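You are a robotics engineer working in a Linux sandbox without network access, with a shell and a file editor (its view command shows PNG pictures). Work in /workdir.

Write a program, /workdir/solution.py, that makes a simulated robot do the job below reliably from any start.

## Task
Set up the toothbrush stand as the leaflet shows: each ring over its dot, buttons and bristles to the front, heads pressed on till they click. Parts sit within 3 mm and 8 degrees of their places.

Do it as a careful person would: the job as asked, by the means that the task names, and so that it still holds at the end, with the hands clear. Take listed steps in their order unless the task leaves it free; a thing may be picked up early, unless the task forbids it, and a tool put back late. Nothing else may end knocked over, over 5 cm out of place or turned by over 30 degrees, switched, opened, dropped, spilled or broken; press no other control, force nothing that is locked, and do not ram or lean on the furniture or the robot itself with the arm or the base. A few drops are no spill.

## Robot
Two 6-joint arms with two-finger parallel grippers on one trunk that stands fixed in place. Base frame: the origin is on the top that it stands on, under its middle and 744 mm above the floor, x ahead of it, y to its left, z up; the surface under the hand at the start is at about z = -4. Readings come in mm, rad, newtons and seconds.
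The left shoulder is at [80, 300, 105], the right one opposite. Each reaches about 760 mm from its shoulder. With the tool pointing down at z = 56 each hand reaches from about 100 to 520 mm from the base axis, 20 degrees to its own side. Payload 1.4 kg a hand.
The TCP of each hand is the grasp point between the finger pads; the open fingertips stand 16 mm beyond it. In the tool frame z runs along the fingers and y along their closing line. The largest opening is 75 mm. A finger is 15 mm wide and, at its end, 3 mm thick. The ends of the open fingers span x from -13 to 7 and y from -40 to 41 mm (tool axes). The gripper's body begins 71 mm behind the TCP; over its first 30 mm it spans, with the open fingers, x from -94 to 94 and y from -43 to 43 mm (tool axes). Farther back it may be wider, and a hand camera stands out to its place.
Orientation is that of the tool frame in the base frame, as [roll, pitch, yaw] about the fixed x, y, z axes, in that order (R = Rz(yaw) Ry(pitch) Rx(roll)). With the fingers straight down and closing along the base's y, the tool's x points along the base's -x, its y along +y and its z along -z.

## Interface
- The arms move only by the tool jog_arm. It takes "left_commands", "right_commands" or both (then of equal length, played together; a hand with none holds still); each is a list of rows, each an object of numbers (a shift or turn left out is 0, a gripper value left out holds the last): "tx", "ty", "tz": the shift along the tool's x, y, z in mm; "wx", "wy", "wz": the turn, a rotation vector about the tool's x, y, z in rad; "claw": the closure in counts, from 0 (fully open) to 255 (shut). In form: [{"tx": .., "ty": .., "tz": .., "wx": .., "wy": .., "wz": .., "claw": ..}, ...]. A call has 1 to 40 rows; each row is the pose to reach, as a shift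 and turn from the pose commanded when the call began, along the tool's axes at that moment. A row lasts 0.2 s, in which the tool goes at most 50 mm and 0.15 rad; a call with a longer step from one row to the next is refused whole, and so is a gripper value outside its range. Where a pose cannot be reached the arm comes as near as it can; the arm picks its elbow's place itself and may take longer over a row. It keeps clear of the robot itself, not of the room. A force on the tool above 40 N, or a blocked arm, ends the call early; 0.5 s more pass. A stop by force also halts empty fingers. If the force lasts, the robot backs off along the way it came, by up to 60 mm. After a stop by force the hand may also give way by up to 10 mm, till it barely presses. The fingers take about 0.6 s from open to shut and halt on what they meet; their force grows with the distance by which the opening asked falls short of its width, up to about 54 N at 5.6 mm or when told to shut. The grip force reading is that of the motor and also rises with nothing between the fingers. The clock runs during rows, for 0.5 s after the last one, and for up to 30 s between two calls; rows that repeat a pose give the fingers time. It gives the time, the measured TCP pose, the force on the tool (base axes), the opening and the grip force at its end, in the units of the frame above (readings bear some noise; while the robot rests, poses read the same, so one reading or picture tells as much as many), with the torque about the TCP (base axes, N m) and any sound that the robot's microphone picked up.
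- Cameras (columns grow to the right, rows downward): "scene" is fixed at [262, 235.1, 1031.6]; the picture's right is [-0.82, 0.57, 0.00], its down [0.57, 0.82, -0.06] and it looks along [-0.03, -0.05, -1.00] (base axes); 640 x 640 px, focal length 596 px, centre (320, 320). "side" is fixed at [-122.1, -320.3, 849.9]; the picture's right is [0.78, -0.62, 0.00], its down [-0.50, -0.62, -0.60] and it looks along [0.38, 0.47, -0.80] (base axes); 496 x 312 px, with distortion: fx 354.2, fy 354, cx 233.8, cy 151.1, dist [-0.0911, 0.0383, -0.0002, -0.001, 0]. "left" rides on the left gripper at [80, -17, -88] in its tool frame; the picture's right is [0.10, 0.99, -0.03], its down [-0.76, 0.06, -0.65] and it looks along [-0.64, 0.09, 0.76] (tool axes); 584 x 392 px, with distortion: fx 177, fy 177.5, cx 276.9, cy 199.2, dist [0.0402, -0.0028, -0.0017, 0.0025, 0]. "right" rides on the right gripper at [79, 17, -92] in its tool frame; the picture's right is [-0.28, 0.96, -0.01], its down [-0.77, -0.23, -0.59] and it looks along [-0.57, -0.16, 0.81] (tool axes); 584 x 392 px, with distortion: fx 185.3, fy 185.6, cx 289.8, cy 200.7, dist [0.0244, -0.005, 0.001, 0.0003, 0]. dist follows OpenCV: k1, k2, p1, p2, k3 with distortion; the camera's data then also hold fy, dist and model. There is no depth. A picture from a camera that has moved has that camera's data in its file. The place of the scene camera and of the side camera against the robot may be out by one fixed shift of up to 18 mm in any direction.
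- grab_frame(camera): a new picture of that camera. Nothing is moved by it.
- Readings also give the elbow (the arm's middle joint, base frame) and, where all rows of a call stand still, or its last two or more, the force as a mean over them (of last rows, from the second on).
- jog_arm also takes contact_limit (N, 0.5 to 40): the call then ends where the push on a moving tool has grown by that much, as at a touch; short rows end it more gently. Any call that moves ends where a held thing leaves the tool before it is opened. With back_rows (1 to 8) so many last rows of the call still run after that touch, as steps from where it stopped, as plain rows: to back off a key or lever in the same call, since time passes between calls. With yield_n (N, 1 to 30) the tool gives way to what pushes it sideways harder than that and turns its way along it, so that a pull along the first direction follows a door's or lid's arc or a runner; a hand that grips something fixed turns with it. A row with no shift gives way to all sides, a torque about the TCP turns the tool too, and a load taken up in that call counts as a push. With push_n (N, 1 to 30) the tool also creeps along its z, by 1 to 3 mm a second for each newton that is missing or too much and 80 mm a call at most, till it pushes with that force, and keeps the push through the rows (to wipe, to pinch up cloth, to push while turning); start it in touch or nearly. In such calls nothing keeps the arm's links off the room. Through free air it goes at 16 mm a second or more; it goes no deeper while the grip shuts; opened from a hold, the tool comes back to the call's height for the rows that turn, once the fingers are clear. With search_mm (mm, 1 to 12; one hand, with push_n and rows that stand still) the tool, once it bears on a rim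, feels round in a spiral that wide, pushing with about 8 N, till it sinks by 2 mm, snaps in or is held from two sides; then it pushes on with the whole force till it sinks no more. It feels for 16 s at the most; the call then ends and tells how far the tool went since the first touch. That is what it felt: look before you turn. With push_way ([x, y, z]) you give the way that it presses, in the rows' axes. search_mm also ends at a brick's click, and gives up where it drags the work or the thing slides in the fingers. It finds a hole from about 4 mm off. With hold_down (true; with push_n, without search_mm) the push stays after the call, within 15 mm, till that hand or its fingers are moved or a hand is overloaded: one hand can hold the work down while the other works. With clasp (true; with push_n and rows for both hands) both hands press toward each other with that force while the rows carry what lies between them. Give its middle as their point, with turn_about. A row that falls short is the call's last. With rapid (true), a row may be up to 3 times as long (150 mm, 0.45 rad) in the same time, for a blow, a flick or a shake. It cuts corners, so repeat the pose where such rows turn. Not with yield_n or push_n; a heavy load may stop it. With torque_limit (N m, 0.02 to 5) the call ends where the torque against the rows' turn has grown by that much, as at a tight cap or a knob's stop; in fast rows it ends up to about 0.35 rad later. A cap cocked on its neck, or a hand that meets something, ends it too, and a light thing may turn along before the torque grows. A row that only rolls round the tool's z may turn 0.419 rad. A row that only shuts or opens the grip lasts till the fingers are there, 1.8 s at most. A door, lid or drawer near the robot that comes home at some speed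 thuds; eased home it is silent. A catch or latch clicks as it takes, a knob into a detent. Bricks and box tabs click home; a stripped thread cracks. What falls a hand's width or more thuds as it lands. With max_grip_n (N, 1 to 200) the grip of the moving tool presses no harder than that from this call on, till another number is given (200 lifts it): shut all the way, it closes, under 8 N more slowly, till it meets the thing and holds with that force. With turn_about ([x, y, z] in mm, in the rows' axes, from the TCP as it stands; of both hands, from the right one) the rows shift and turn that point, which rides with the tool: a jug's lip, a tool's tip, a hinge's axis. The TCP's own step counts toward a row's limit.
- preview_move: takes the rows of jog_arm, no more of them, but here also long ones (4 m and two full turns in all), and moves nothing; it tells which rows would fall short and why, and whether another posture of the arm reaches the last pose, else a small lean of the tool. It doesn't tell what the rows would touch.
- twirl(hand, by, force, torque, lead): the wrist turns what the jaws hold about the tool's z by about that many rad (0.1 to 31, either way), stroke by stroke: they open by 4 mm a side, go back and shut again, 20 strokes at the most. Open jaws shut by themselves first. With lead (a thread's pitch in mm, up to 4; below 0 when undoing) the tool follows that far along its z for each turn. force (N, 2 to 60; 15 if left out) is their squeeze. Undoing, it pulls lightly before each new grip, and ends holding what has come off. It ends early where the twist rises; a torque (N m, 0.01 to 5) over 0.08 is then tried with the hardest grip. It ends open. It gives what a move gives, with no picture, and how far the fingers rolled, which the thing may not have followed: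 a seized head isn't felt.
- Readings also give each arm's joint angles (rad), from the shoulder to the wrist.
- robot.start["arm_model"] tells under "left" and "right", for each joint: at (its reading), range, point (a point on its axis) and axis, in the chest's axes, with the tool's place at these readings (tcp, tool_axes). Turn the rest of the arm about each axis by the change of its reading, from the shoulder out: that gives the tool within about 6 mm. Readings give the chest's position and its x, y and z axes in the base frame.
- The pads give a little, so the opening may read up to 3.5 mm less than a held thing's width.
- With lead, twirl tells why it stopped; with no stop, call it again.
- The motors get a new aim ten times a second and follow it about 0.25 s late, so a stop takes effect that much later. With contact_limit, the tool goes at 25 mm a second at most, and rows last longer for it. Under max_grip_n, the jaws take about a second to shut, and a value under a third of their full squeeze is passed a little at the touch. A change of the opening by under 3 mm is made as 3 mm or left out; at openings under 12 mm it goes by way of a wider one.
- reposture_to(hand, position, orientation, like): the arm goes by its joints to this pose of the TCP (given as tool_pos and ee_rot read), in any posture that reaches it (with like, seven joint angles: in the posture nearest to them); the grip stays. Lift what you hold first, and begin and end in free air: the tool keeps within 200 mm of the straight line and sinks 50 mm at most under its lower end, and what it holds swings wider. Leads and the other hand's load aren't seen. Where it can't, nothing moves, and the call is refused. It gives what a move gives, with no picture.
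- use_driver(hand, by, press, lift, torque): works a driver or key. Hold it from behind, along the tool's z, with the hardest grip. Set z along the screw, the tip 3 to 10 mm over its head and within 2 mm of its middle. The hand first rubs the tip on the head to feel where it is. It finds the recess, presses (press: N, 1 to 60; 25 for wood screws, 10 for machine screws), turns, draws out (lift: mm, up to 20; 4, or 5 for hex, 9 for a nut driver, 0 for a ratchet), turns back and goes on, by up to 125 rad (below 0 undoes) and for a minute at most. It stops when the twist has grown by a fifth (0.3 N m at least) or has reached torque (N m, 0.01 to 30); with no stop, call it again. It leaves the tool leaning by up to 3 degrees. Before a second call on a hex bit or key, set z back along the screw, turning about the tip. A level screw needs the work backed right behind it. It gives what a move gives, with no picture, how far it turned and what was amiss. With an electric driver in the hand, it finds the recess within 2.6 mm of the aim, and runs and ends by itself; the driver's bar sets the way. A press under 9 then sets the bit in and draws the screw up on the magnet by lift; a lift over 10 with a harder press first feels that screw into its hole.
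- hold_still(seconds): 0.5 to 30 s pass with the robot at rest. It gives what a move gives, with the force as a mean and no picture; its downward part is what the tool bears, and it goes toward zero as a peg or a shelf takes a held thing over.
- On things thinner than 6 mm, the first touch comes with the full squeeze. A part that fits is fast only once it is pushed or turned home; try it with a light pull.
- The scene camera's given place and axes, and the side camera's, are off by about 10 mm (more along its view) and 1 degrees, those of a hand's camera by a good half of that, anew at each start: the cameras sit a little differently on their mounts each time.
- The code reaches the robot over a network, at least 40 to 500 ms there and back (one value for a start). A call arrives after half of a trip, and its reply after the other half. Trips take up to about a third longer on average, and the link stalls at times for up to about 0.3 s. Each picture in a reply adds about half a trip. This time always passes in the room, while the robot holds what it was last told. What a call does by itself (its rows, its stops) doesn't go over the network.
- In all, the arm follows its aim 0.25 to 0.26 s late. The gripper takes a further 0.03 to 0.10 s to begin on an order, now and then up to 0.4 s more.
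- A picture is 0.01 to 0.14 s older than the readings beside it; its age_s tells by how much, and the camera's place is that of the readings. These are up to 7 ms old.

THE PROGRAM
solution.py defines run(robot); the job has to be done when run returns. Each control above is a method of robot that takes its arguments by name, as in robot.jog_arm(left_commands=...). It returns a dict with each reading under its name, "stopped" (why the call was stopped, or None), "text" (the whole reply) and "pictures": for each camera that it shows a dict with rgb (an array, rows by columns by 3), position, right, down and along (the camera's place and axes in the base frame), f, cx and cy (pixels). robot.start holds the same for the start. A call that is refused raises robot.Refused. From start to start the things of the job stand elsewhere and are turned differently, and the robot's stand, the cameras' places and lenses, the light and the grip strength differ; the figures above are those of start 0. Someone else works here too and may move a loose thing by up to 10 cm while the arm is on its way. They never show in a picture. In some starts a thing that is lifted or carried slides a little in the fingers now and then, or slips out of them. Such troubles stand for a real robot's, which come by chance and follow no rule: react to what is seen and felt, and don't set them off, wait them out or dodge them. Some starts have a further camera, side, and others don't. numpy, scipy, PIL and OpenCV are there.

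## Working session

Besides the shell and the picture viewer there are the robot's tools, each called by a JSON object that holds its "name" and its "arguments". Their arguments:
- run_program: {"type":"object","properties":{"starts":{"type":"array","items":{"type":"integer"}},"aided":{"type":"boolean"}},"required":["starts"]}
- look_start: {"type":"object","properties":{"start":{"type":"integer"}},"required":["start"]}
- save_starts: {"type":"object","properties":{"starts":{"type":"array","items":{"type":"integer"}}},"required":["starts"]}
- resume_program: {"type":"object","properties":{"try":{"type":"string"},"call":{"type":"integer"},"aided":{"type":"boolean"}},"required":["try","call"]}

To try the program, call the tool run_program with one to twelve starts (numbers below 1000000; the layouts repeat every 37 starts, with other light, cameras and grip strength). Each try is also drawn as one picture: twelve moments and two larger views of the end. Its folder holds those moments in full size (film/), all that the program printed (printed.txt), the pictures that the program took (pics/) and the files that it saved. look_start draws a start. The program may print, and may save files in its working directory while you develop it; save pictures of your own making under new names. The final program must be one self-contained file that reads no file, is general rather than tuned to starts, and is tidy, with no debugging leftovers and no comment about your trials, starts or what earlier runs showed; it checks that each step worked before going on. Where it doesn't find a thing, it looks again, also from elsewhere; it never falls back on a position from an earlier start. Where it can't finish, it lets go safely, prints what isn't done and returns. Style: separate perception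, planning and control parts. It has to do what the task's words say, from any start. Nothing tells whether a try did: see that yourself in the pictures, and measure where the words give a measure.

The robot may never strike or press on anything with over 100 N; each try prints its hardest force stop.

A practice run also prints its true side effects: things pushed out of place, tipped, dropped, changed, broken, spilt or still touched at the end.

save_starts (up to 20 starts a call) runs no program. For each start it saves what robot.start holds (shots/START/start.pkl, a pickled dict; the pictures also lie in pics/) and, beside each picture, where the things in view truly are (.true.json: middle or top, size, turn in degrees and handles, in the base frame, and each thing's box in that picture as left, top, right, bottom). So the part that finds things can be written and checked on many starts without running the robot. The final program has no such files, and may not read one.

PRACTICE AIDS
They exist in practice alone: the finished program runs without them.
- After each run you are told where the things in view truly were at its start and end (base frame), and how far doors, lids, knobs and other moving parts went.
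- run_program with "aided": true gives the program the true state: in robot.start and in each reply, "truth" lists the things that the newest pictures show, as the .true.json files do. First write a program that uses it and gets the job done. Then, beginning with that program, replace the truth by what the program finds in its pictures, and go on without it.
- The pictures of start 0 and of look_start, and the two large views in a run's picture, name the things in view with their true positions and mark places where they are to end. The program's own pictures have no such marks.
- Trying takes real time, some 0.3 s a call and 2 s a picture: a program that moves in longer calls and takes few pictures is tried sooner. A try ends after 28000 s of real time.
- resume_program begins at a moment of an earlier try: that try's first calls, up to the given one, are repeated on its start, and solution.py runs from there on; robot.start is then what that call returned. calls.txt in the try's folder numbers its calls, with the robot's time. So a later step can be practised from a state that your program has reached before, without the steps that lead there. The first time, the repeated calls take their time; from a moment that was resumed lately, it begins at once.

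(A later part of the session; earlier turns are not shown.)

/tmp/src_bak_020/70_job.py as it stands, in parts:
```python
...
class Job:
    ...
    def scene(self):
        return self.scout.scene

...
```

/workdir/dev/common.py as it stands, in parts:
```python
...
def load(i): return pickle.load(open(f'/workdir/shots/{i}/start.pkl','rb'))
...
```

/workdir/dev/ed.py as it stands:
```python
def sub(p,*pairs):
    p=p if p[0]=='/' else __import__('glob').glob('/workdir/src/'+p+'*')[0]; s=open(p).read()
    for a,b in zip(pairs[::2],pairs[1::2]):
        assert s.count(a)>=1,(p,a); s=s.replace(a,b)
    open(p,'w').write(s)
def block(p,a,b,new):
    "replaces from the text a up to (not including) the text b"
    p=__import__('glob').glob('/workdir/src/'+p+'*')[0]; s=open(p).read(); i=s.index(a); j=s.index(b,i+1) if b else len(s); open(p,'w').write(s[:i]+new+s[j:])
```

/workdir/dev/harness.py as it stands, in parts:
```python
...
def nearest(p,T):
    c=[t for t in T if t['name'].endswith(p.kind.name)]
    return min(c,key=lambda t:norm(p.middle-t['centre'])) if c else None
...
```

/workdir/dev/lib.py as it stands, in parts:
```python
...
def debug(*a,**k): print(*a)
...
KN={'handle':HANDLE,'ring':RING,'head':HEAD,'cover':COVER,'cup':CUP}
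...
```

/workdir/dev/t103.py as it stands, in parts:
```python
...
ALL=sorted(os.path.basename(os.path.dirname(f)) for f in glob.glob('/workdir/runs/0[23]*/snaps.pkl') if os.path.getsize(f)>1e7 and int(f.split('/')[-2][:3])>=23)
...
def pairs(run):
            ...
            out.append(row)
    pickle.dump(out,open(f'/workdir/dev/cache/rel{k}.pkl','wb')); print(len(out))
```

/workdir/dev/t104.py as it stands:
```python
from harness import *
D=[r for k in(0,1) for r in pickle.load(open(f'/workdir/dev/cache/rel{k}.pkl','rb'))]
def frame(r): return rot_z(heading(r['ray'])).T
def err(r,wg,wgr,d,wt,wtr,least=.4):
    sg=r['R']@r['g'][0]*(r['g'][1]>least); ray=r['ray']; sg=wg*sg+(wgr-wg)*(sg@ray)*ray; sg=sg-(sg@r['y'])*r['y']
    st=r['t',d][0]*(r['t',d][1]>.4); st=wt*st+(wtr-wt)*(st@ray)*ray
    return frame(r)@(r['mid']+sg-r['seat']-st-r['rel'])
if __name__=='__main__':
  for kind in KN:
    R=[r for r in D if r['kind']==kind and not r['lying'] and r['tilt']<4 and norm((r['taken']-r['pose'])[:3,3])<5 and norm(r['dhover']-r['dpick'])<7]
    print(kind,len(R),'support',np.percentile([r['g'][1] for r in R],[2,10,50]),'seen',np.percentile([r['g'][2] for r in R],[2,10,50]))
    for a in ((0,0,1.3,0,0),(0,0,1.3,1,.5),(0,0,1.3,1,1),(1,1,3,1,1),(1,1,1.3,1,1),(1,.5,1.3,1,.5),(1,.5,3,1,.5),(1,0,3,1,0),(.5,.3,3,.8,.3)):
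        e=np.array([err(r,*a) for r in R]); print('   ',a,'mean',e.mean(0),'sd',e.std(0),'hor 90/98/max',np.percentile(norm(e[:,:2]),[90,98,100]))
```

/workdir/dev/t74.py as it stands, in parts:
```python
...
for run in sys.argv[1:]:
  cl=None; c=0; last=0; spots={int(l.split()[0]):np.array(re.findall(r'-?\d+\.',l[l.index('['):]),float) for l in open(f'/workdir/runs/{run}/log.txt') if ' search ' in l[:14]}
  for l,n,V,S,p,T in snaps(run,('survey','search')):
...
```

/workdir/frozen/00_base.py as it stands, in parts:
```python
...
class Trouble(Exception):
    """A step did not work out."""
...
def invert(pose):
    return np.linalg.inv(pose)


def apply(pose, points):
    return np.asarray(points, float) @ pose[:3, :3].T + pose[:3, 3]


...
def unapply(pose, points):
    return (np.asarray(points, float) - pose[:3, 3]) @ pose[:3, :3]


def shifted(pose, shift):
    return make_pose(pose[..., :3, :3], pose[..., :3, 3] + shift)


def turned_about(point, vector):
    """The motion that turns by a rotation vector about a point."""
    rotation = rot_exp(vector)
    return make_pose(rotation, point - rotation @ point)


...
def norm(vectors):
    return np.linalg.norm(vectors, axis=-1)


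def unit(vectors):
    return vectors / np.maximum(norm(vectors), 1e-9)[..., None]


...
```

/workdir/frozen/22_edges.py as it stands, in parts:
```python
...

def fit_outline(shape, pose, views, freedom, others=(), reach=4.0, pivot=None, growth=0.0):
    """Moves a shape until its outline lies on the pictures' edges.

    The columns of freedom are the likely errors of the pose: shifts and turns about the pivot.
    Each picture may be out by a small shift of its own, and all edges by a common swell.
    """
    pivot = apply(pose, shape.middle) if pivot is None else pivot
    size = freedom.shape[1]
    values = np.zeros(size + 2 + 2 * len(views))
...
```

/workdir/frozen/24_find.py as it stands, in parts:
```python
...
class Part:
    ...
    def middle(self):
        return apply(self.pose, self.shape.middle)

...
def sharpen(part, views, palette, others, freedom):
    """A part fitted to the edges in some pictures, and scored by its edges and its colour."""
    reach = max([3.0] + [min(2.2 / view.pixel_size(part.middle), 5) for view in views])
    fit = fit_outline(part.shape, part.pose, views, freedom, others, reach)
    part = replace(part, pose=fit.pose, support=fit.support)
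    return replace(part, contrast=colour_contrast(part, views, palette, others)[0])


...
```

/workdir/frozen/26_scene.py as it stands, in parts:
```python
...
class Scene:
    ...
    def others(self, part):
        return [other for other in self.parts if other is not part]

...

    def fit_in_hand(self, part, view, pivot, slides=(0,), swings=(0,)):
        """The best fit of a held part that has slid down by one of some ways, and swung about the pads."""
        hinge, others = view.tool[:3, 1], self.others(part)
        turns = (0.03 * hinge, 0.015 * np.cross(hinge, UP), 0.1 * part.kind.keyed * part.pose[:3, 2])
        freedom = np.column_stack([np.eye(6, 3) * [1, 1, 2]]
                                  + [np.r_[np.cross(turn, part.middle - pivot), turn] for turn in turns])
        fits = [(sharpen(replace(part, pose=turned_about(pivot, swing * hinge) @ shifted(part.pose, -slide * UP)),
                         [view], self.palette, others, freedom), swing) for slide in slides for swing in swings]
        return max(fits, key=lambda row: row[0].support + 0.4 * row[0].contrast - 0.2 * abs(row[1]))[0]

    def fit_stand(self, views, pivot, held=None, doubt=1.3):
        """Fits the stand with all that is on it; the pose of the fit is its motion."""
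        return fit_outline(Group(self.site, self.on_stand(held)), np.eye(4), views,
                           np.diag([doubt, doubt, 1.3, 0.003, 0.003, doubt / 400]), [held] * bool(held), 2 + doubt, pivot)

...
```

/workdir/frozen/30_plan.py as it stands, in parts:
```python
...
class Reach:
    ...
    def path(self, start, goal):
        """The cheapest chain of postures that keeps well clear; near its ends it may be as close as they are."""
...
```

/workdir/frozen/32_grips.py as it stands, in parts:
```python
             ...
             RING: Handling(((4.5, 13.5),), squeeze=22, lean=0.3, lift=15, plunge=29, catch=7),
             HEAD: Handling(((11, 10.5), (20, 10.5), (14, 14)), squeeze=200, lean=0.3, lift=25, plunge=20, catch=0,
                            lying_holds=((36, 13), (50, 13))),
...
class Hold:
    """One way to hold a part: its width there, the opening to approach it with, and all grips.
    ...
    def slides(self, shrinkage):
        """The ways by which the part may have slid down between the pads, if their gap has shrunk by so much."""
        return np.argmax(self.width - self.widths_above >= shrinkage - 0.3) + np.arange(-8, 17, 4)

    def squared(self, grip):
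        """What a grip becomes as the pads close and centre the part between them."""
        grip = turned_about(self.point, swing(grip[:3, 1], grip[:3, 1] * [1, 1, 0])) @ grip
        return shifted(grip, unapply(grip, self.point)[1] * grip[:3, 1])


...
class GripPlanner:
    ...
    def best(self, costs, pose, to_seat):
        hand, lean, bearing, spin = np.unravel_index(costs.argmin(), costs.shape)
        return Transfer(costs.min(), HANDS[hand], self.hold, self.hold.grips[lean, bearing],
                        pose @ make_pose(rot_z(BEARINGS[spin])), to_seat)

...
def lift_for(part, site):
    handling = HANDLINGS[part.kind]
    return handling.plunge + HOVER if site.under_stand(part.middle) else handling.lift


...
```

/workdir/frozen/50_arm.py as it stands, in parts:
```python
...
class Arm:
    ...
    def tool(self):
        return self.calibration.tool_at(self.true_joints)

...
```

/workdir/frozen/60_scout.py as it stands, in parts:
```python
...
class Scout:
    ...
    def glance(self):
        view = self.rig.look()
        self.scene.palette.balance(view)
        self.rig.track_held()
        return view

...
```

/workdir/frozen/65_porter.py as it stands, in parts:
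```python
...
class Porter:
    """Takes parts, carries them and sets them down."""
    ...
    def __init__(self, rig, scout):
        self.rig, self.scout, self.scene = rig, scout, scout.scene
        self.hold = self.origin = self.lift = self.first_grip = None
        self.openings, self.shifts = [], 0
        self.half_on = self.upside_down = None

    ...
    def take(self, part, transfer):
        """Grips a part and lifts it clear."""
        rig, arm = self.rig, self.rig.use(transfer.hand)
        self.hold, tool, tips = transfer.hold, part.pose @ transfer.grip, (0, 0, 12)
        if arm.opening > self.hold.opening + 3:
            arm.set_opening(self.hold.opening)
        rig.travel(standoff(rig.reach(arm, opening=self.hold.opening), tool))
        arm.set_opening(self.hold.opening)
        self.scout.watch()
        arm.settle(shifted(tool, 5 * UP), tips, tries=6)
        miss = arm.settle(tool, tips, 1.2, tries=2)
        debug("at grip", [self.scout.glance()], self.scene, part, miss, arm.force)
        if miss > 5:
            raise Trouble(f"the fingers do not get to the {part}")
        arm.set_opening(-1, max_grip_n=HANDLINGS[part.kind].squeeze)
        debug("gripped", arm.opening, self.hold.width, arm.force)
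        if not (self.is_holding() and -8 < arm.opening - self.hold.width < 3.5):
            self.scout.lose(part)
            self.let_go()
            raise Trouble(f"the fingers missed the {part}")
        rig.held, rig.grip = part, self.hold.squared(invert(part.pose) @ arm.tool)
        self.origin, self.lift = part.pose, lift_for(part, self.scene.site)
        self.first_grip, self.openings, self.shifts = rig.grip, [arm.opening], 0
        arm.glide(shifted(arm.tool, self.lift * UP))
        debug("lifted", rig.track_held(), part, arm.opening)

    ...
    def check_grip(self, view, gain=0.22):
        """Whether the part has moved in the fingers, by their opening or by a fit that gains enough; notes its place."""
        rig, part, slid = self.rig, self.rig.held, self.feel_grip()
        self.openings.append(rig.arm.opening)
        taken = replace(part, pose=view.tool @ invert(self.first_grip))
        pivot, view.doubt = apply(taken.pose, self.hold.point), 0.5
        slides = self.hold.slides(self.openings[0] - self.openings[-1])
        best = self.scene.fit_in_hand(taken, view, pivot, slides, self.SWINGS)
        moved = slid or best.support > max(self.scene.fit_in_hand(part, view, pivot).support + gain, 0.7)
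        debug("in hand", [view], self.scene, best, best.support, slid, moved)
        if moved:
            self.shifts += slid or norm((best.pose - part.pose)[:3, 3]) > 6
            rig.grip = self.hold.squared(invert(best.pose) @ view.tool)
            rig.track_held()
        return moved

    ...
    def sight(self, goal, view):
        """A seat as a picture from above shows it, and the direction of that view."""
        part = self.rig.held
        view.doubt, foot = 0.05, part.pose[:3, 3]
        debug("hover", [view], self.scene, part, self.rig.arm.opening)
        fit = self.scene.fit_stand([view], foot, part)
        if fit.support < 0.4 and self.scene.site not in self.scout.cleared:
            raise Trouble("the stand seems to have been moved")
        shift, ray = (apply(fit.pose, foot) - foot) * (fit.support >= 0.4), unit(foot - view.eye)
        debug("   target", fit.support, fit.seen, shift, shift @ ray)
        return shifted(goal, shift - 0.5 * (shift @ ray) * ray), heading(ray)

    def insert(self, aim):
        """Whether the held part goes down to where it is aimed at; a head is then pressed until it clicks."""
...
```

```bash
cd /workdir; cat > dev/t106.py <<'E'
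from t104 import *
ok=lambda r:not r['lying'] and r['tilt']<4 and norm((r['taken']-r['pose'])[:3,3])<5 and norm(r['dhover']-r['dpick'])<7
for r in D:
    if r['kind']=='head': r['mid']=r['mid']+1.7*r['pose'][:3,0]
H=[r for r in D if r['kind']=='head' and ok(r)]
print('pick err in head frame',np.mean([(r['R'].T@r['pose'][:3,:3]).T@r['dpick'] for r in H],0))
for kind in KN:
    R=[r for r in D if r['kind']==kind and ok(r)]; print(kind)
    for a in ((0,0,1.3,1,.5),(.8,.3,1.3,.8,.3),(.8,.5,1.3,.8,.3),(.8,0,1.3,.8,.3),(.6,.4,1.3,.8,.4)):
        e=np.array([err(r,*a) for r in R]); print('   ',a,'mean',e.mean(0),'sd',e.std(0),'hor 90/98/max',np.percentile(norm(e[:,:2]),[90,98,100]))
E
python dev/t106.py
```

```text
pick err in head frame [-0.98 -0.04  1.3 ]
handle
    (0, 0, 1.3, 1, 0.5) mean [-0.34  0.06 -0.57] sd [1.19 0.69 0.85] hor 90/98/max [2.13 3.02 5.56]
    (0.8, 0.3, 1.3, 0.8, 0.3) mean [ 0.27 -0.04 -0.34] sd [1.28 0.67 0.92] hor 90/98/max [1.99 3.09 5.78]
    (0.8, 0.5, 1.3, 0.8, 0.3) mean [ 0.35 -0.05 -0.41] sd [1.35 0.67 0.88] hor 90/98/max [2.16 3.33 5.85]
    (0.8, 0, 1.3, 0.8, 0.3) mean [ 0.16 -0.02 -0.23] sd [1.23 0.67 1.04] hor 90/98/max [1.81 2.74 5.98]
    (0.6, 0.4, 1.3, 0.8, 0.4) mean [ 0.17 -0.03 -0.43] sd [1.23 0.67 0.84] hor 90/98/max [1.97 2.83 5.73]
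ring
    (0, 0, 1.3, 1, 0.5) mean [-0.71  0.08  0.39] sd [1.04 0.54 0.75] hor 90/98/max [2.25 3.05 3.33]
    (0.8, 0.3, 1.3, 0.8, 0.3) mean [-1.28  0.08  0.62] sd [0.97 0.54 0.61] hor 90/98/max [2.6  3.06 3.92]
    (0.8, 0.5, 1.3, 0.8, 0.3) mean [-1.65  0.12  0.89] sd [1.01 0.55 0.65] hor 90/98/max [3.01 3.48 4.16]
    (0.8, 0, 1.3, 0.8, 0.3) mean [-0.71  0.02  0.22] sd [0.96 0.53 0.6 ] hor 90/98/max [2.03 2.57 3.56]
    (0.6, 0.4, 1.3, 0.8, 0.4) mean [-1.49  0.1   0.82] sd [1.01 0.54 0.64] hor 90/98/max [2.8  3.54 4.02]
head
    (0, 0, 1.3, 1, 0.5) mean [-0.62  0.39 -0.02] sd [1.31 0.68 0.85] hor 90/98/max [2.3  3.73 5.53]
    (0.8, 0.3, 1.3, 0.8, 0.3) mean [-0.01  0.43 -0.11] sd [1.21 0.73 0.79] hor 90/98/max [2.08 2.97 4.22]
    (0.8, 0.5, 1.3, 0.8, 0.3) mean [ 0.28  0.45 -0.24] sd [1.26 0.74 0.75] hor 90/98/max [2.26 3.44 3.73]
    (0.8, 0, 1.3, 0.8, 0.3) mean [-0.44  0.4   0.1 ] sd [1.23 0.7  0.88] hor 90/98/max [2.11 2.93 4.95]
    (0.6, 0.4, 1.3, 0.8, 0.4) mean [ 0.07  0.43 -0.2 ] sd [1.22 0.73 0.74] hor 90/98/max [2.19 3.02 4.2 ]
cover
    (0, 0, 1.3, 1, 0.5) mean [-0.31  0.11 -0.55] sd [1.07 0.52 0.83] hor 90/98/max [1.85 2.87 3.07]
    (0.8, 0.3, 1.3, 0.8, 0.3) mean [ 0.04  0.14 -0.24] sd [1.09 0.49 0.69] hor 90/98/max [1.88 2.29 3.22]
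    (0.8, 0.5, 1.3, 0.8, 0.3) mean [ 0.16  0.15 -0.28] sd [1.29 0.5  0.73] hor 90/98/max [2.19 2.78 3.09]
    (0.8, 0, 1.3, 0.8, 0.3) mean [-0.15  0.13 -0.17] sd [1.02 0.5  0.68] hor 90/98/max [1.72 2.5  3.41]
    (0.6, 0.4, 1.3, 0.8, 0.4) mean [ 0.05  0.14 -0.36] sd [1.19 0.49 0.72] hor 90/98/max [2.08 2.53 3.14]
cup
    (0, 0, 1.3, 1, 0.5) mean [-0.11  0.01 -0.14] sd [0.98 0.89 0.85] hor 90/98/max [2.05 2.51 2.54]
    (0.8, 0.3, 1.3, 0.8, 0.3) mean [ 0.11 -0.06  0.01] sd [0.7  0.88 0.73] hor 90/98/max [1.54 2.18 2.76]
    (0.8, 0.5, 1.3, 0.8, 0.3) mean [ 0.14 -0.06 -0.06] sd [0.7  0.89 0.74] hor 90/98/max [1.63 2.12 2.79]
    (0.8, 0, 1.3, 0.8, 0.3) mean [ 0.07 -0.06  0.11] sd [0.77 0.87 0.78] hor 90/98/max [1.74 2.32 2.71]
    (0.6, 0.4, 1.3, 0.8, 0.4) mean [ 0.1  -0.05 -0.08] sd [0.72 0.89 0.71] hor 90/98/max [1.6  2.14 2.7 ]
```

```bash
cd /workdir; awk '$1>370 && $1<520 {printf "%s%s ", ($4=="grab_frame"?$1:""), ($4=="jog_arm"?".":$4=="preview_move"?"P":$4=="reposture_to"?"R":"")}' runs/029_start63/calls.txt | tr -d ' '; echo; cat > dev/t107.py <<'E'
import re,glob,numpy as np
rows=[]
for f in sorted(glob.glob('/workdir/runs/02[4-8]*/log.txt')+glob.glob('/workdir/runs/03*/log.txt')):
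    cur={}
    for l in open(f):
        m=re.match(r'(\d+) +(at grip|gripped|lifted None|hover|down|examine|found) white head \[.*?\] y(-?\d+) .*dy(-?\d+) t(\d+)',l)
        if m:
            if m[2]=='at grip': cur={}
            cur[m[2]]=(int(m[3]),int(m[4]),int(m[5]))
        m=re.match(r'(\d+) verify white head.*\] (-?[\d.]+)',l)
        if m and 'down' in cur:
            front=cur['found'][0]-float(m[2]); w=lambda a:(a+180)%360-180
            rows.append((cur['at grip'][1],cur['hover'][1],w(cur['down'][0]-cur['down'][1]-front),w(cur['found'][0]-cur['found'][1]-front),cur['found'][2],f[14:26]+m[1])); cur={}
A=np.array([r[:5] for r in rows]); print(len(A),A.mean(0),A.std(0),abs(A).max(0))
for r in rows:
    if abs(r[3])>3.5 or r[4]>4: print(np.round(r[:5],1),r[5])
E
python dev/t107.py
```

```text
371....................392.394.396.398.R..403.................421.423.R..428..........439......................462.464.466.468.R..473..........484...........................512.514.516.518.
60 [ 0.21666667  0.21666667 -0.24033333 -0.32366667  0.65      ] [0.96767189 1.3795128  1.32522573 1.40388386 0.72629195] [4.   4.   3.95 3.95 4.  ]
[ 4.   4.  -3.9 -3.9  0. ] 028_start24/367
```

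```bash
cd /workdir; cat > /tmp/e.py <<'E'
import sys; sys.path.insert(0,'/workdir/dev')
from ed import *
sub('22','''def fit_outline(''','''def credible(shift, ray, depth_share=0.35):
    """What to take for real of a shift that one picture shows; along the line of sight it tells the least."""
    return 0.8 * shift + (depth_share - 0.8) * (shift @ ray) * ray


def fit_outline(''')
sub('26','''    def fit_in_hand(''','''    def fit_at_grip(self, part, view):
        """The pose in which a part shows between the open fingers, and the pose that it is likely to have."""
        view.doubt = 0.05
        fit = fit_outline(part.shape, part.pose, [view], 3 * np.eye(6, 3), self.others(part), 5)
        shift, large = (fit.pose - part.pose)[:3, 3] * (min(fit.support, fit.seen) > 0.55), part.shape.middle[2] > 25
        return shifted(part.pose, shift), shifted(part.pose, credible(shift, unit(part.middle - view.eye), 0.35 * large))

    def fit_in_hand(''','0.1 * part.kind.keyed * part.pose[:3, 2])\n        freedom = np.column','0.1 * (part.kind is HANDLE) * part.pose[:3, 2])\n        freedom = np.column')
sub('32','plunge=20, catch=0,','plunge=20, catch=6,')
sub('65','self.lift = self.first_grip = None','self.lift = self.first_grip = self.seen_grip = None',
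'''        debug("at grip", [self.scout.glance()], self.scene, part, miss, arm.force)
        if miss > 5:
            raise Trouble(f"the fingers do not get to the {part}")
''','''        if miss > 5:
            raise Trouble(f"the fingers do not get to the {part}")
        view = self.scout.glance()
        debug("at grip", [view], self.scene, part, miss, arm.force)
        seen, likely = self.scene.fit_at_grip(part, view)
''',
'''        rig.held, rig.grip = part, self.hold.squared(invert(part.pose) @ arm.tool)
        self.origin, self.lift = part.pose, lift_for(part, self.scene.site)
        self.first_grip, self.openings, self.shifts = rig.grip, [arm.opening], 0
''','''        rig.held, rig.grip = part, self.hold.squared(invert(likely) @ arm.tool)
        self.first_grip = self.seen_grip = self.hold.squared(invert(seen) @ arm.tool)
        self.origin, self.lift = likely, lift_for(part, self.scene.site)
        self.openings, self.shifts = [arm.opening], 0
''',
'''        taken = replace(part, pose=view.tool @ invert(self.first_grip))
''','''        taken, last = (replace(part, pose=view.tool @ invert(grip)) for grip in (self.first_grip, self.seen_grip))
''','self.scene.fit_in_hand(part, view, pivot).support','self.scene.fit_in_hand(last, view, pivot).support',
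'norm((best.pose - part.pose)[:3, 3]) > 6','norm((best.pose - last.pose)[:3, 3]) > 6',
'            rig.grip = self.hold.squared(invert(best.pose)','            rig.grip = self.seen_grip = self.hold.squared(invert(best.pose)',
'shifted(goal, shift - 0.5 * (shift @ ray) * ray)','shifted(goal, credible(shift, ray))')
E
python /tmp/e.py; cat > dev/t108.py <<'E'
"false and true detections of a move in the fingers, old and new baseline"
from t103 import *
k=int(sys.argv[1]); out=[]
for run in ALL[k::2]:
    for (l,n,(g,),Sg,p,Tg),(l2,n2,(h,),S,q,T) in pairs(run):
        if p.kind is not HEAD or p.lying: continue
        t=nearest(q,T); tg=nearest(p,Tg)
        if t is None or tg is None: continue
        seen,likely=Sg.fit_at_grip(p,g); hold=Hold(p,11,10.5,14); h.doubt=.5; row=[]
        for pose in (p.pose,seen):
            taken=replace(q,pose=h.tool@invert(hold.squared(invert(pose)@g.tool))); S.parts=[x for x in S.parts if norm(x.middle-q.middle)>1]+[q]
            pivot=apply(taken.pose,hold.point); b=S.fit_in_hand(taken,h,pivot,hold.slides(0),Porter.SWINGS); a=S.fit_in_hand(taken,h,pivot); row+=[a.support,b.support]
        out.append(row)
        if max(row[1]-row[0],row[3]-row[2])>.17: print(run,n2,np.array(row),t['tilt'],q.middle-t['centre']-(p.middle-tg['centre']),flush=True)
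print(len(out),np.percentile(out,[2,10,50],axis=0))
E
grep -n "def others" -A2 src/26_scene.py; grep -n "class Part" -B2 -A32 src/24_find.py
```

```text
18:    def others(self, part):
19-        return [other for other in self.parts if other is not part]
20-
6-
7-@dataclass(eq=False)
8:class Part:
9-    """A part as it was last seen, with how well its colour stood out and the share of its outline that lay on edges."""
10-    kind: Kind
11-    colour: str
12-    shape: Shape
13-    pose: np.ndarray
14-    contrast: float = 0.0
15-    support: float = 0.0
16-
17-    def __str__(self):
18-        return f"{self.colour} {self.kind.name}"
19-
20-    @property
21-    def score(self):
22-        return np.sqrt(max(self.contrast, 0) * max(self.support - 0.25, 0) / 0.75)
23-
24-    @property
25-    def middle(self):
26-        return apply(self.pose, self.shape.middle)
27-
28-    @property
29-    def lying(self):
30-        return abs(self.pose[2, 2]) < 0.7
31-
32-    def hides(self, eye, points):
33-        rays, offset = unit(points - eye), self.middle - eye
34-        if (norm(np.cross(rays, offset)) > self.shape.middle[2] + self.kind.radius).all():
35-            return np.zeros(len(points), bool)
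36-        return self.shape.hides(unapply(self.pose, eye), unapply(self.pose, points), 1.0)
37-
38-    def overlaps(self, other):
39-        mine, theirs = (apply(part.pose, part.shape.discs[:, :3]) for part in (self, other))
40-        return (norm(mine[:, None] - theirs) < 0.6 * (self.shape.discs[:, 6:7] + other.shape.discs[:, 6])).any()
```

```bash
cd /workdir; cat > /tmp/e.py <<'E'
import sys; sys.path.insert(0,'/workdir/dev')
from ed import *
block('26','    def fit_in_hand(','    def fit_stand(','''    def fit_in_hand(self, held, grip, view, point, slides=(0,), swings=(0,)):
        """The best fit of a held part that, from some grip, has slid down by one of some ways and swung about a point."""
        part, others = replace(held, pose=view.tool @ invert(grip)), self.others(held)
        hinge, pivot, view.doubt = view.tool[:3, 1], apply(part.pose, point), 0.5
        turns = (0.03 * hinge, 0.015 * np.cross(hinge, UP), 0.1 * (part.kind is HANDLE) * part.pose[:3, 2])
        freedom = np.column_stack([np.eye(6, 3) * [1, 1, 2]]
                                  + [np.r_[np.cross(turn, part.middle - pivot), turn] for turn in turns])
        fits = [(sharpen(replace(part, pose=turned_about(pivot, swing * hinge) @ shifted(part.pose, -slide * UP)),
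                         [view], self.palette, others, freedom), swing) for slide in slides for swing in swings]
        return max(fits, key=lambda row: row[0].support + 0.4 * row[0].contrast - 0.2 * abs(row[1]))[0]

''')
block('65','        taken, last = (replace','        debug("in hand"','''        slides = self.hold.slides(self.openings[0] - self.openings[-1])
        still = self.scene.fit_in_hand(part, self.seen_grip, view, self.hold.point)
        best = self.scene.fit_in_hand(part, self.first_grip, view, self.hold.point, slides, self.SWINGS)
        moved = slid or best.support > max(still.support + gain, 0.7)
''')
sub('65','norm((best.pose - last.pose)','norm((best.pose - still.pose)','best, best.support, slid','best, still.support, best.support, slid')
E
python /tmp/e.py; cat > dev/t108.py <<'E'
"false and true detections of a move in the fingers"
from t103 import *
k=int(sys.argv[1]); out=[]
for run in ALL[k::2]:
    for (l,n,(g,),Sg,p,Tg),(l2,n2,(h,),S,q,T) in pairs(run):
        t=nearest(q,T); tg=nearest(p,Tg)
        if t is None or tg is None or norm(q.middle-t['centre'])>60: continue
        seen,likely=Sg.fit_at_grip(p,g); H=HANDLINGS[p.kind]; hold=min([Hold(p,*x,14) for x in H.holds+H.lying_holds],key=lambda o:norm(unapply(g.tool,apply(p.pose,o.point))[:2]))
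        grip=hold.squared(invert(seen)@g.tool); first=[float(x.split()[2]) for x in open(f'/workdir/runs/{run}/log.txt') if ' gripped ' in x and int(x.split()[0])<n2][-1]
        b=S.fit_in_hand(q,grip,h,hold.point,hold.slides(first-h.opening),Porter.SWINGS); a=S.fit_in_hand(q,grip,h,hold.point)
        keep=replace(q,pose=h.tool@invert(hold.squared(invert(likely)@g.tool))); tl=lambda p:np.degrees(np.arccos(min(p.pose[2,2],1)))
        out.append(dict(run=run,n=n2,kind=p.kind.name,a=(a.support,a.contrast),b=(b.support,b.contrast),ek=keep.middle-t['centre'],ea=a.middle-t['centre'],eb=b.middle-t['centre'],tilt=(t['tilt'],tl(keep),tl(a),tl(b)),foot=(b.pose-a.pose)[:3,3],shrink=first-h.opening,drift=(a.pose-h.tool@invert(grip))[:3,3]))
pickle.dump(out,open(f'/workdir/dev/cache/inhand{k}.pkl','wb')); print(len(out))
E
time (python dev/t108.py 0 & python dev/t108.py 1; wait) 2>&1 | tail
```

```text
Traceback (most recent call last):
  File "/workdir/dev/t108.py", line 9, in <module>
    grip=hold.squared(invert(seen)@g.tool); first=[float(x.split()[2]) for x in open(f'/workdir/runs/{run}/log.txt') if ' gripped ' in x and int(x.split()[0])<n2][-1]
                                                   ~~~~~^^^^^^^^^^^^^^
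ValueError: could not convert string to float: 'white'
Traceback (most recent call last):
  File "/workdir/dev/t108.py", line 9, in <module>
    grip=hold.squared(invert(seen)@g.tool); first=[float(x.split()[2]) for x in open(f'/workdir/runs/{run}/log.txt') if ' gripped ' in x and int(x.split()[0])<n2][-1]
                                                   ~~~~~^^^^^^^^^^^^^^
ValueError: could not convert string to float: 'white'
real	3m29.733s
user	5m1.191s
sys	0m0.595s
```

```bash
cd /workdir; sed -i "s/if ' gripped ' in x and/if x.split()[1:2]==['gripped'] and/" dev/t108.py; time (python dev/t108.py 0 & python dev/t108.py 1; wait) 2>&1 | tail; cat > dev/t109.py <<'E'
from harness import *
D=[r for k in(0,1) for r in pickle.load(open(f'/workdir/dev/cache/inhand{k}.pkl','rb'))]
for kind in KN:
    R=[r for r in D if r['kind']==kind]; true=lambda r:norm(r['ek'])>4.5 or 4<abs(r['tilt'][0]-r['tilt'][1])<170
    N=[r for r in R if not true(r)]; print(kind,len(N),'still support',np.percentile([r['a'][0] for r in N],[0,5,50]),'gain',np.percentile([r['b'][0]-r['a'][0] for r in N],[50,95,100]))
    for r in R:
        if true(r) or r['b'][0]-r['a'][0]>.17: print('  ','T' if true(r) else 'F',r['run'].replace('_start','_'),r['n'],np.array([r['a'][0],r['b'][0]]),r['ek'].round(),r['ea'].round(),r['eb'].round(),np.round(r['tilt']),'%.1f'%r['shrink'])
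E
python dev/t109.py
```

```text
244
272
handle 140 still support [0.54 0.79 0.93] gain [0.   0.09 0.24]
   T 027_8 361 [0.76 0.97] [ 0.  6. -2.] [ 1.  4. -3.] [1. 5. 2.] [1. 1. 1. 1.] 0.0
   T 027_8 441 [0.79 0.73] [-1.  6. -0.] [ 0.  5. -1.] [0. 5. 5.] [1. 1. 2. 2.] 0.0
   T 024_5 122 [0.83 0.96] [-2. -3.  5.] [-3. -3.  4.] [-3. -5.  3.] [2. 0. 3. 5.] 0.1
   T 025_4 158 [0.62 0.78] [ -2. -14.  31.] [ -2. -16.  30.] [-0. -1. -7.] [10.  3.  3. 16.] 1.8
   T 025_9 149 [0.91 0.92] [-2.  1.  4.] [-2.  0.  3.] [-2.  0.  2.] [1. 1. 1. 0.] 0.0
   T 028_15 141 [0.54 0.88] [-1. -1. 31.] [-1. -2. 30.] [-2. -0. -1.] [5. 4. 4. 2.] 0.9
   T 028_21 100 [0.93 0.93] [-2.  2.  4.] [-2.  1.  4.] [-2.  1.  4.] [2. 1. 2. 2.] 0.2
   F 028_24 171 [0.68 0.86] [0. 2. 0.] [0. 5. 2.] [-0.  6.  1.] [2. 2. 1. 5.] 0.0
   F 028_24 209 [0.73 0.97] [-0.  1. -2.] [-0.  3. -1.] [-1. -0.  0.] [2. 1. 2. 1.] 0.0
ring 100 still support [0.92 0.97 1.  ] gain [0.   0.03 0.03]
   T 024_5 298 [1. 1.] [-4. -0.  3.] [-6.  0.  5.] [-6.  0.  5.] [0. 0. 1. 1.] 0.0
   T 028_15 215 [0.93 0.93] [-2.  0.  3.] [-3. -0.  4.] [-3. -0.  4.] [6. 1. 1. 1.] 0.6
head 103 still support [0.   0.7  0.94] gain [0.01 0.21 1.  ]
   T 024_0 371 [0.7  0.75] [ 2.  7. 27.] [ 2.  8. 27.] [3. 7. 6.] [13.  1.  1.  1.] 1.0
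   F 024_0 500 [0.59 0.81] [ 0. -2.  4.] [ 0. -2.  5.] [ 2. -2.  1.] [4. 3. 3. 4.] 0.4
   F 024_0 606 [0.65 0.84] [-1.  0.  2.] [-1. -0.  2.] [-1.  0. -3.] [91. 89. 89. 95.] 0.0
   T 024_0 652 [0.87 1.  ] [-2. -1.  2.] [-1. -2. -0.] [-1. -2. -2.] [96. 91. 94. 96.] 0.0
   T 024_0 728 [0.64 1.  ] [-1. -1. 16.] [-0. -2. 14.] [ 1. -1. -1.] [5. 2. 2. 5.] 1.4
   T 024_0 781 [0.84 0.85] [ 1. -1.  5.] [ 1. -1.  3.] [ 1. -1.  0.] [0. 0. 0. 0.] 0.0
   F 025_7 359 [0. 1.] [ 1. -1. -2.] [ 2. -2. -2.] [ 2. -2.  0.] [1. 0. 0. 0.] 0.0
   F 026_56 348 [0.54 0.94] [2. 0. 2.] [3. 2. 1.] [ 1. -2. -4.] [ 1.  1.  1. 16.] 0.0
   F 030_63 423 [0.79 1.  ] [ 1. -2.  1.] [2. 0. 1.] [1. 1. 8.] [1. 1. 0. 1.] 0.0
   F 024_7 337 [0.74 0.95] [-1.  1. -1.] [-2.  3. -0.] [-2.  5. -1.] [1. 1. 1. 8.] 0.0
   T 028_18 448 [0.97 1.  ] [5. 1. 1.] [ 5.  1. -0.] [ 4.  0. -1.] [0. 1. 1. 7.] 0.0
   F 028_21 482 [0.82 1.  ] [-1.  0.  2.] [0. 1. 2.] [-0.  1.  3.] [0. 0. 0. 0.] 0.0
   F 028_24 383 [0.54 0.92] [-0. -1.  2.] [-1. -1.  2.] [5. 9. 8.] [ 0.  0.  0. 20.] 0.0
cover 95 still support [0.45 0.71 0.94] gain [0.02 0.2  0.55]
   F 025_7 659 [0.6 1. ] [-0. -2. -3.] [ 1.  2. -3.] [ 1.  1. -1.] [0. 0. 1. 3.] 0.0
   F 028_19 600 [0.76 0.94] [-2.  0. -1.] [-2. -2. -1.] [-2.  0.  0.] [1. 1. 1. 8.] 0.0
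   F 024_7 514 [0.63 1.  ] [-0.  0. -2.] [ 0. -1. -1.] [ 0. -1.  2.] [2. 0. 1. 1.] 0.0
   T 025_2 597 [0.47 0.98] [-0.  3.  7.] [-0.  1.  6.] [-0.  1.  4.] [179.   0.   0.  11.] 0.0
   F 026_4 567 [0.71 0.94] [-1. -1.  3.] [1. 5. 1.] [ 2.  5. -1.] [1. 1. 1. 1.] 0.0
   T 026_7 437 [0.39 1.  ] [-2.  2. -2.] [-2.  3. -1.] [-1.  2.  2.] [11.  0.  0.  8.] 0.0
   F 028_18 639 [0.51 1.  ] [-1.  0. -3.] [ 1. -0. -5.] [ 0. -0.  1.] [1. 1. 1. 3.] 0.0
   F 028_24 488 [0.45 1.  ] [-3. -2. -2.] [-2. -1. -2.] [-2. -1.  1.] [0. 0. 0. 1.] 0.0
cup 59 still support [0.5  0.65 0.87] gain [0.   0.17 0.23]
   F 024_6 602 [0.59 0.77] [ 0. -1.  2.] [0. 1. 2.] [0. 3. 3.] [1. 1. 1. 3.] 0.0
   T 025_3 619 [0.78 0.97] [-1.  2.  4.] [-1.  2.  4.] [-1.  1.  1.] [1. 1. 1. 0.] 0.0
   T 025_7 741 [0.54 0.92] [1. 4. 5.] [-0.  2.  6.] [-0.  1.  1.] [6. 0. 0. 5.] -0.3
   F 026_2 621 [0.7  0.87] [-1.  1.  2.] [-1.  1.  2.] [-1.  2.  2.] [1. 1. 2. 0.] 0.0
   F 024_7 603 [0.77 0.94] [-0.  1.  2.] [0. 1. 2.] [0. 1. 2.] [1. 1. 1. 4.] 0.0
   F 025_2 778 [0.5  0.73] [-1.  0. -0.] [0. 1. 1.] [-0.  2.  0.] [1. 0. 0. 4.] 0.0
   T 025_9 961 [0.89 0.94] [-5. -1.  3.] [-4. -0.  3.] [-4. -0.  3.] [1. 1. 1. 3.] 0.0
real	5m28.712s
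user	10m11.760s
sys	0m0.580s
```

```bash
cd /workdir; cat > /tmp/e.py <<'E'
import sys; sys.path.insert(0,'/workdir/dev')
from ed import *
sub('24','''    """A part as it was last seen, with how well its colour stood out and the share of its outline that lay on edges."""
''','''    """A part as it was last seen.

    With it go how well its colour stood out, the share of its outline in view, and how much of that lay on edges.
    """
''','    support: float = 0.0\n','    seen: float = 0.0\n    support: float = 0.0\n','pose=fit.pose, support=fit.support','pose=fit.pose, seen=fit.seen, support=fit.support')
sub('/workdir/dev/t108.py','k=int(sys.argv[1]); out=[]','''k=int(sys.argv[1]); out=[]; C=[]; sh=lib.sharpen
def spy(p,*a): f=sh(p,*a); C.append(f); return f
lib.sharpen=spy''','        b=S.fit_in_hand','        C.clear(); b=S.fit_in_hand','out.append(dict(run','out.append(dict(C=np.array([np.r_[c.support,c.seen,c.contrast,c.middle-t["centre"],tl(c)-t["tilt"]] for c in C]),slides=hold.slides(first-h.opening),run')
E
python /tmp/e.py; time (python dev/t108.py 0 & python dev/t108.py 1; wait) 2>&1 | tail -3; cat > dev/t109.py <<'E'
from harness import *
D=[r for k in(0,1) for r in pickle.load(open(f'/workdir/dev/cache/inhand{k}.pkl','rb'))]
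K=float(sys.argv[1]); 
for kind in KN:
    R=[r for r in D if r['kind']==kind]; true=lambda r:norm(r['ek'])>4.5 or 4<abs(r['tilt'][0]-r['tilt'][1])<170
    for r in R:
        C=r['C']; sup=(C[:,0]*C[:,1]+.7*K)/(C[:,1]+K); sw=np.tile(Porter.SWINGS,len(r['slides'])); i=(sup[:-1]+.4*C[:-1,2]-.2*abs(sw)).argmax(); r['g']=sup[i]-sup[-1]; r['i']=i; r['s']=sup
    N=[r for r in R if not true(r)]; print(kind,len(N),'seen',np.percentile([r['C'][-1,1] for r in N],[0,5,50]),'gain',np.percentile([r['g'] for r in N],[50,95,100]))
    for r in R:
        if norm(r['ek'])>7 or r['g']>.13: c=r['C'][r['i']]; print('  ','T' if true(r) else 'F',r['run'].replace('_start','_'),r['n'],r['C'][-1,:2],c[:2],'%.2f'%r['g'],r['ek'].round(),c[3:].round())
E
python dev/t109.py .25
```

```text
244
272
handle 140 seen [0.36 0.41 0.52] gain [0.   0.06 0.16]
   T 025_4 158 [0.62 0.46] [0.73 0.81] 0.07 [ -2. -14.  31.] [-1. -6. -5.  4.]
   T 028_15 141 [0.54 0.56] [0.88 0.82] 0.24 [-1. -1. 31.] [-2. -0. -1. -3.]
   F 028_24 209 [0.73 0.52] [0.97 0.49] 0.16 [-0.  1. -2.] [-1. -0.  0. -1.]
ring 100 seen [0.63 0.65 0.68] gain [0.   0.02 0.02]
head 103 seen [0.07 0.11 0.22] gain [0.   0.08 0.29]
   T 024_0 371 [0.7  0.23] [0.75 0.55] 0.04 [ 2.  7. 27.] [  3.   7.   6. -12.]
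   F 024_0 500 [0.59 0.63] [0.81 0.59] 0.16 [ 0. -2.  4.] [ 2. -2.  1.  0.]
   T 024_0 728 [0.64 0.53] [1.   0.54] 0.25 [-1. -1. 16.] [ 1. -1. -1.  0.]
   F 025_7 359 [0.   0.12] [1.   0.07] 0.29 [ 1. -1. -2.] [ 2. -2.  0. -1.]
   F 026_56 348 [0.54 0.13] [0.94 0.16] 0.15 [2. 0. 2.] [ 1. -2. -4. 15.]
cover 95 seen [0.2  0.49 0.54] gain [0.01 0.14 0.38]
   F 025_7 659 [0.6  0.58] [1.   0.54] 0.28 [-0. -2. -3.] [ 1.  1. -1.  3.]
   F 024_7 514 [0.63 0.56] [1.   0.54] 0.25 [-0.  0. -2.] [ 0. -1.  2. -1.]
   T 025_2 597 [0.47 0.57] [0.98 0.6 ] 0.36 [-0.  3.  7.] [  -0.    1.    4. -168.]
   F 026_4 567 [0.71 0.56] [0.94 0.58] 0.16 [-1. -1.  3.] [ 2.  5. -1. -0.]
   T 026_7 437 [0.39 0.55] [1.   0.53] 0.42 [-2.  2. -2.] [-1.  2.  2. -3.]
   F 028_18 639 [0.51 0.51] [1.   0.45] 0.32 [-1.  0. -3.] [ 0. -0.  1.  2.]
   F 028_24 488 [0.45 0.57] [1.   0.52] 0.38 [-3. -2. -2.] [-2. -1.  1.  1.]
cup 59 seen [0.56 0.63 0.68] gain [0.   0.13 0.17]
   T 025_3 619 [0.78 0.55] [0.97 0.59] 0.14 [-1.  2.  4.] [-1.  1.  1. -1.]
   T 025_7 741 [0.54 0.64] [0.92 0.66] 0.27 [1. 4. 5.] [-0.  1.  1. -1.]
   F 025_2 778 [0.5  0.69] [0.73 0.67] 0.17 [-1.  0. -0.] [-0.  2.  0.  3.]
real	5m57.405s
user	11m7.927s
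sys	0m0.621s
```

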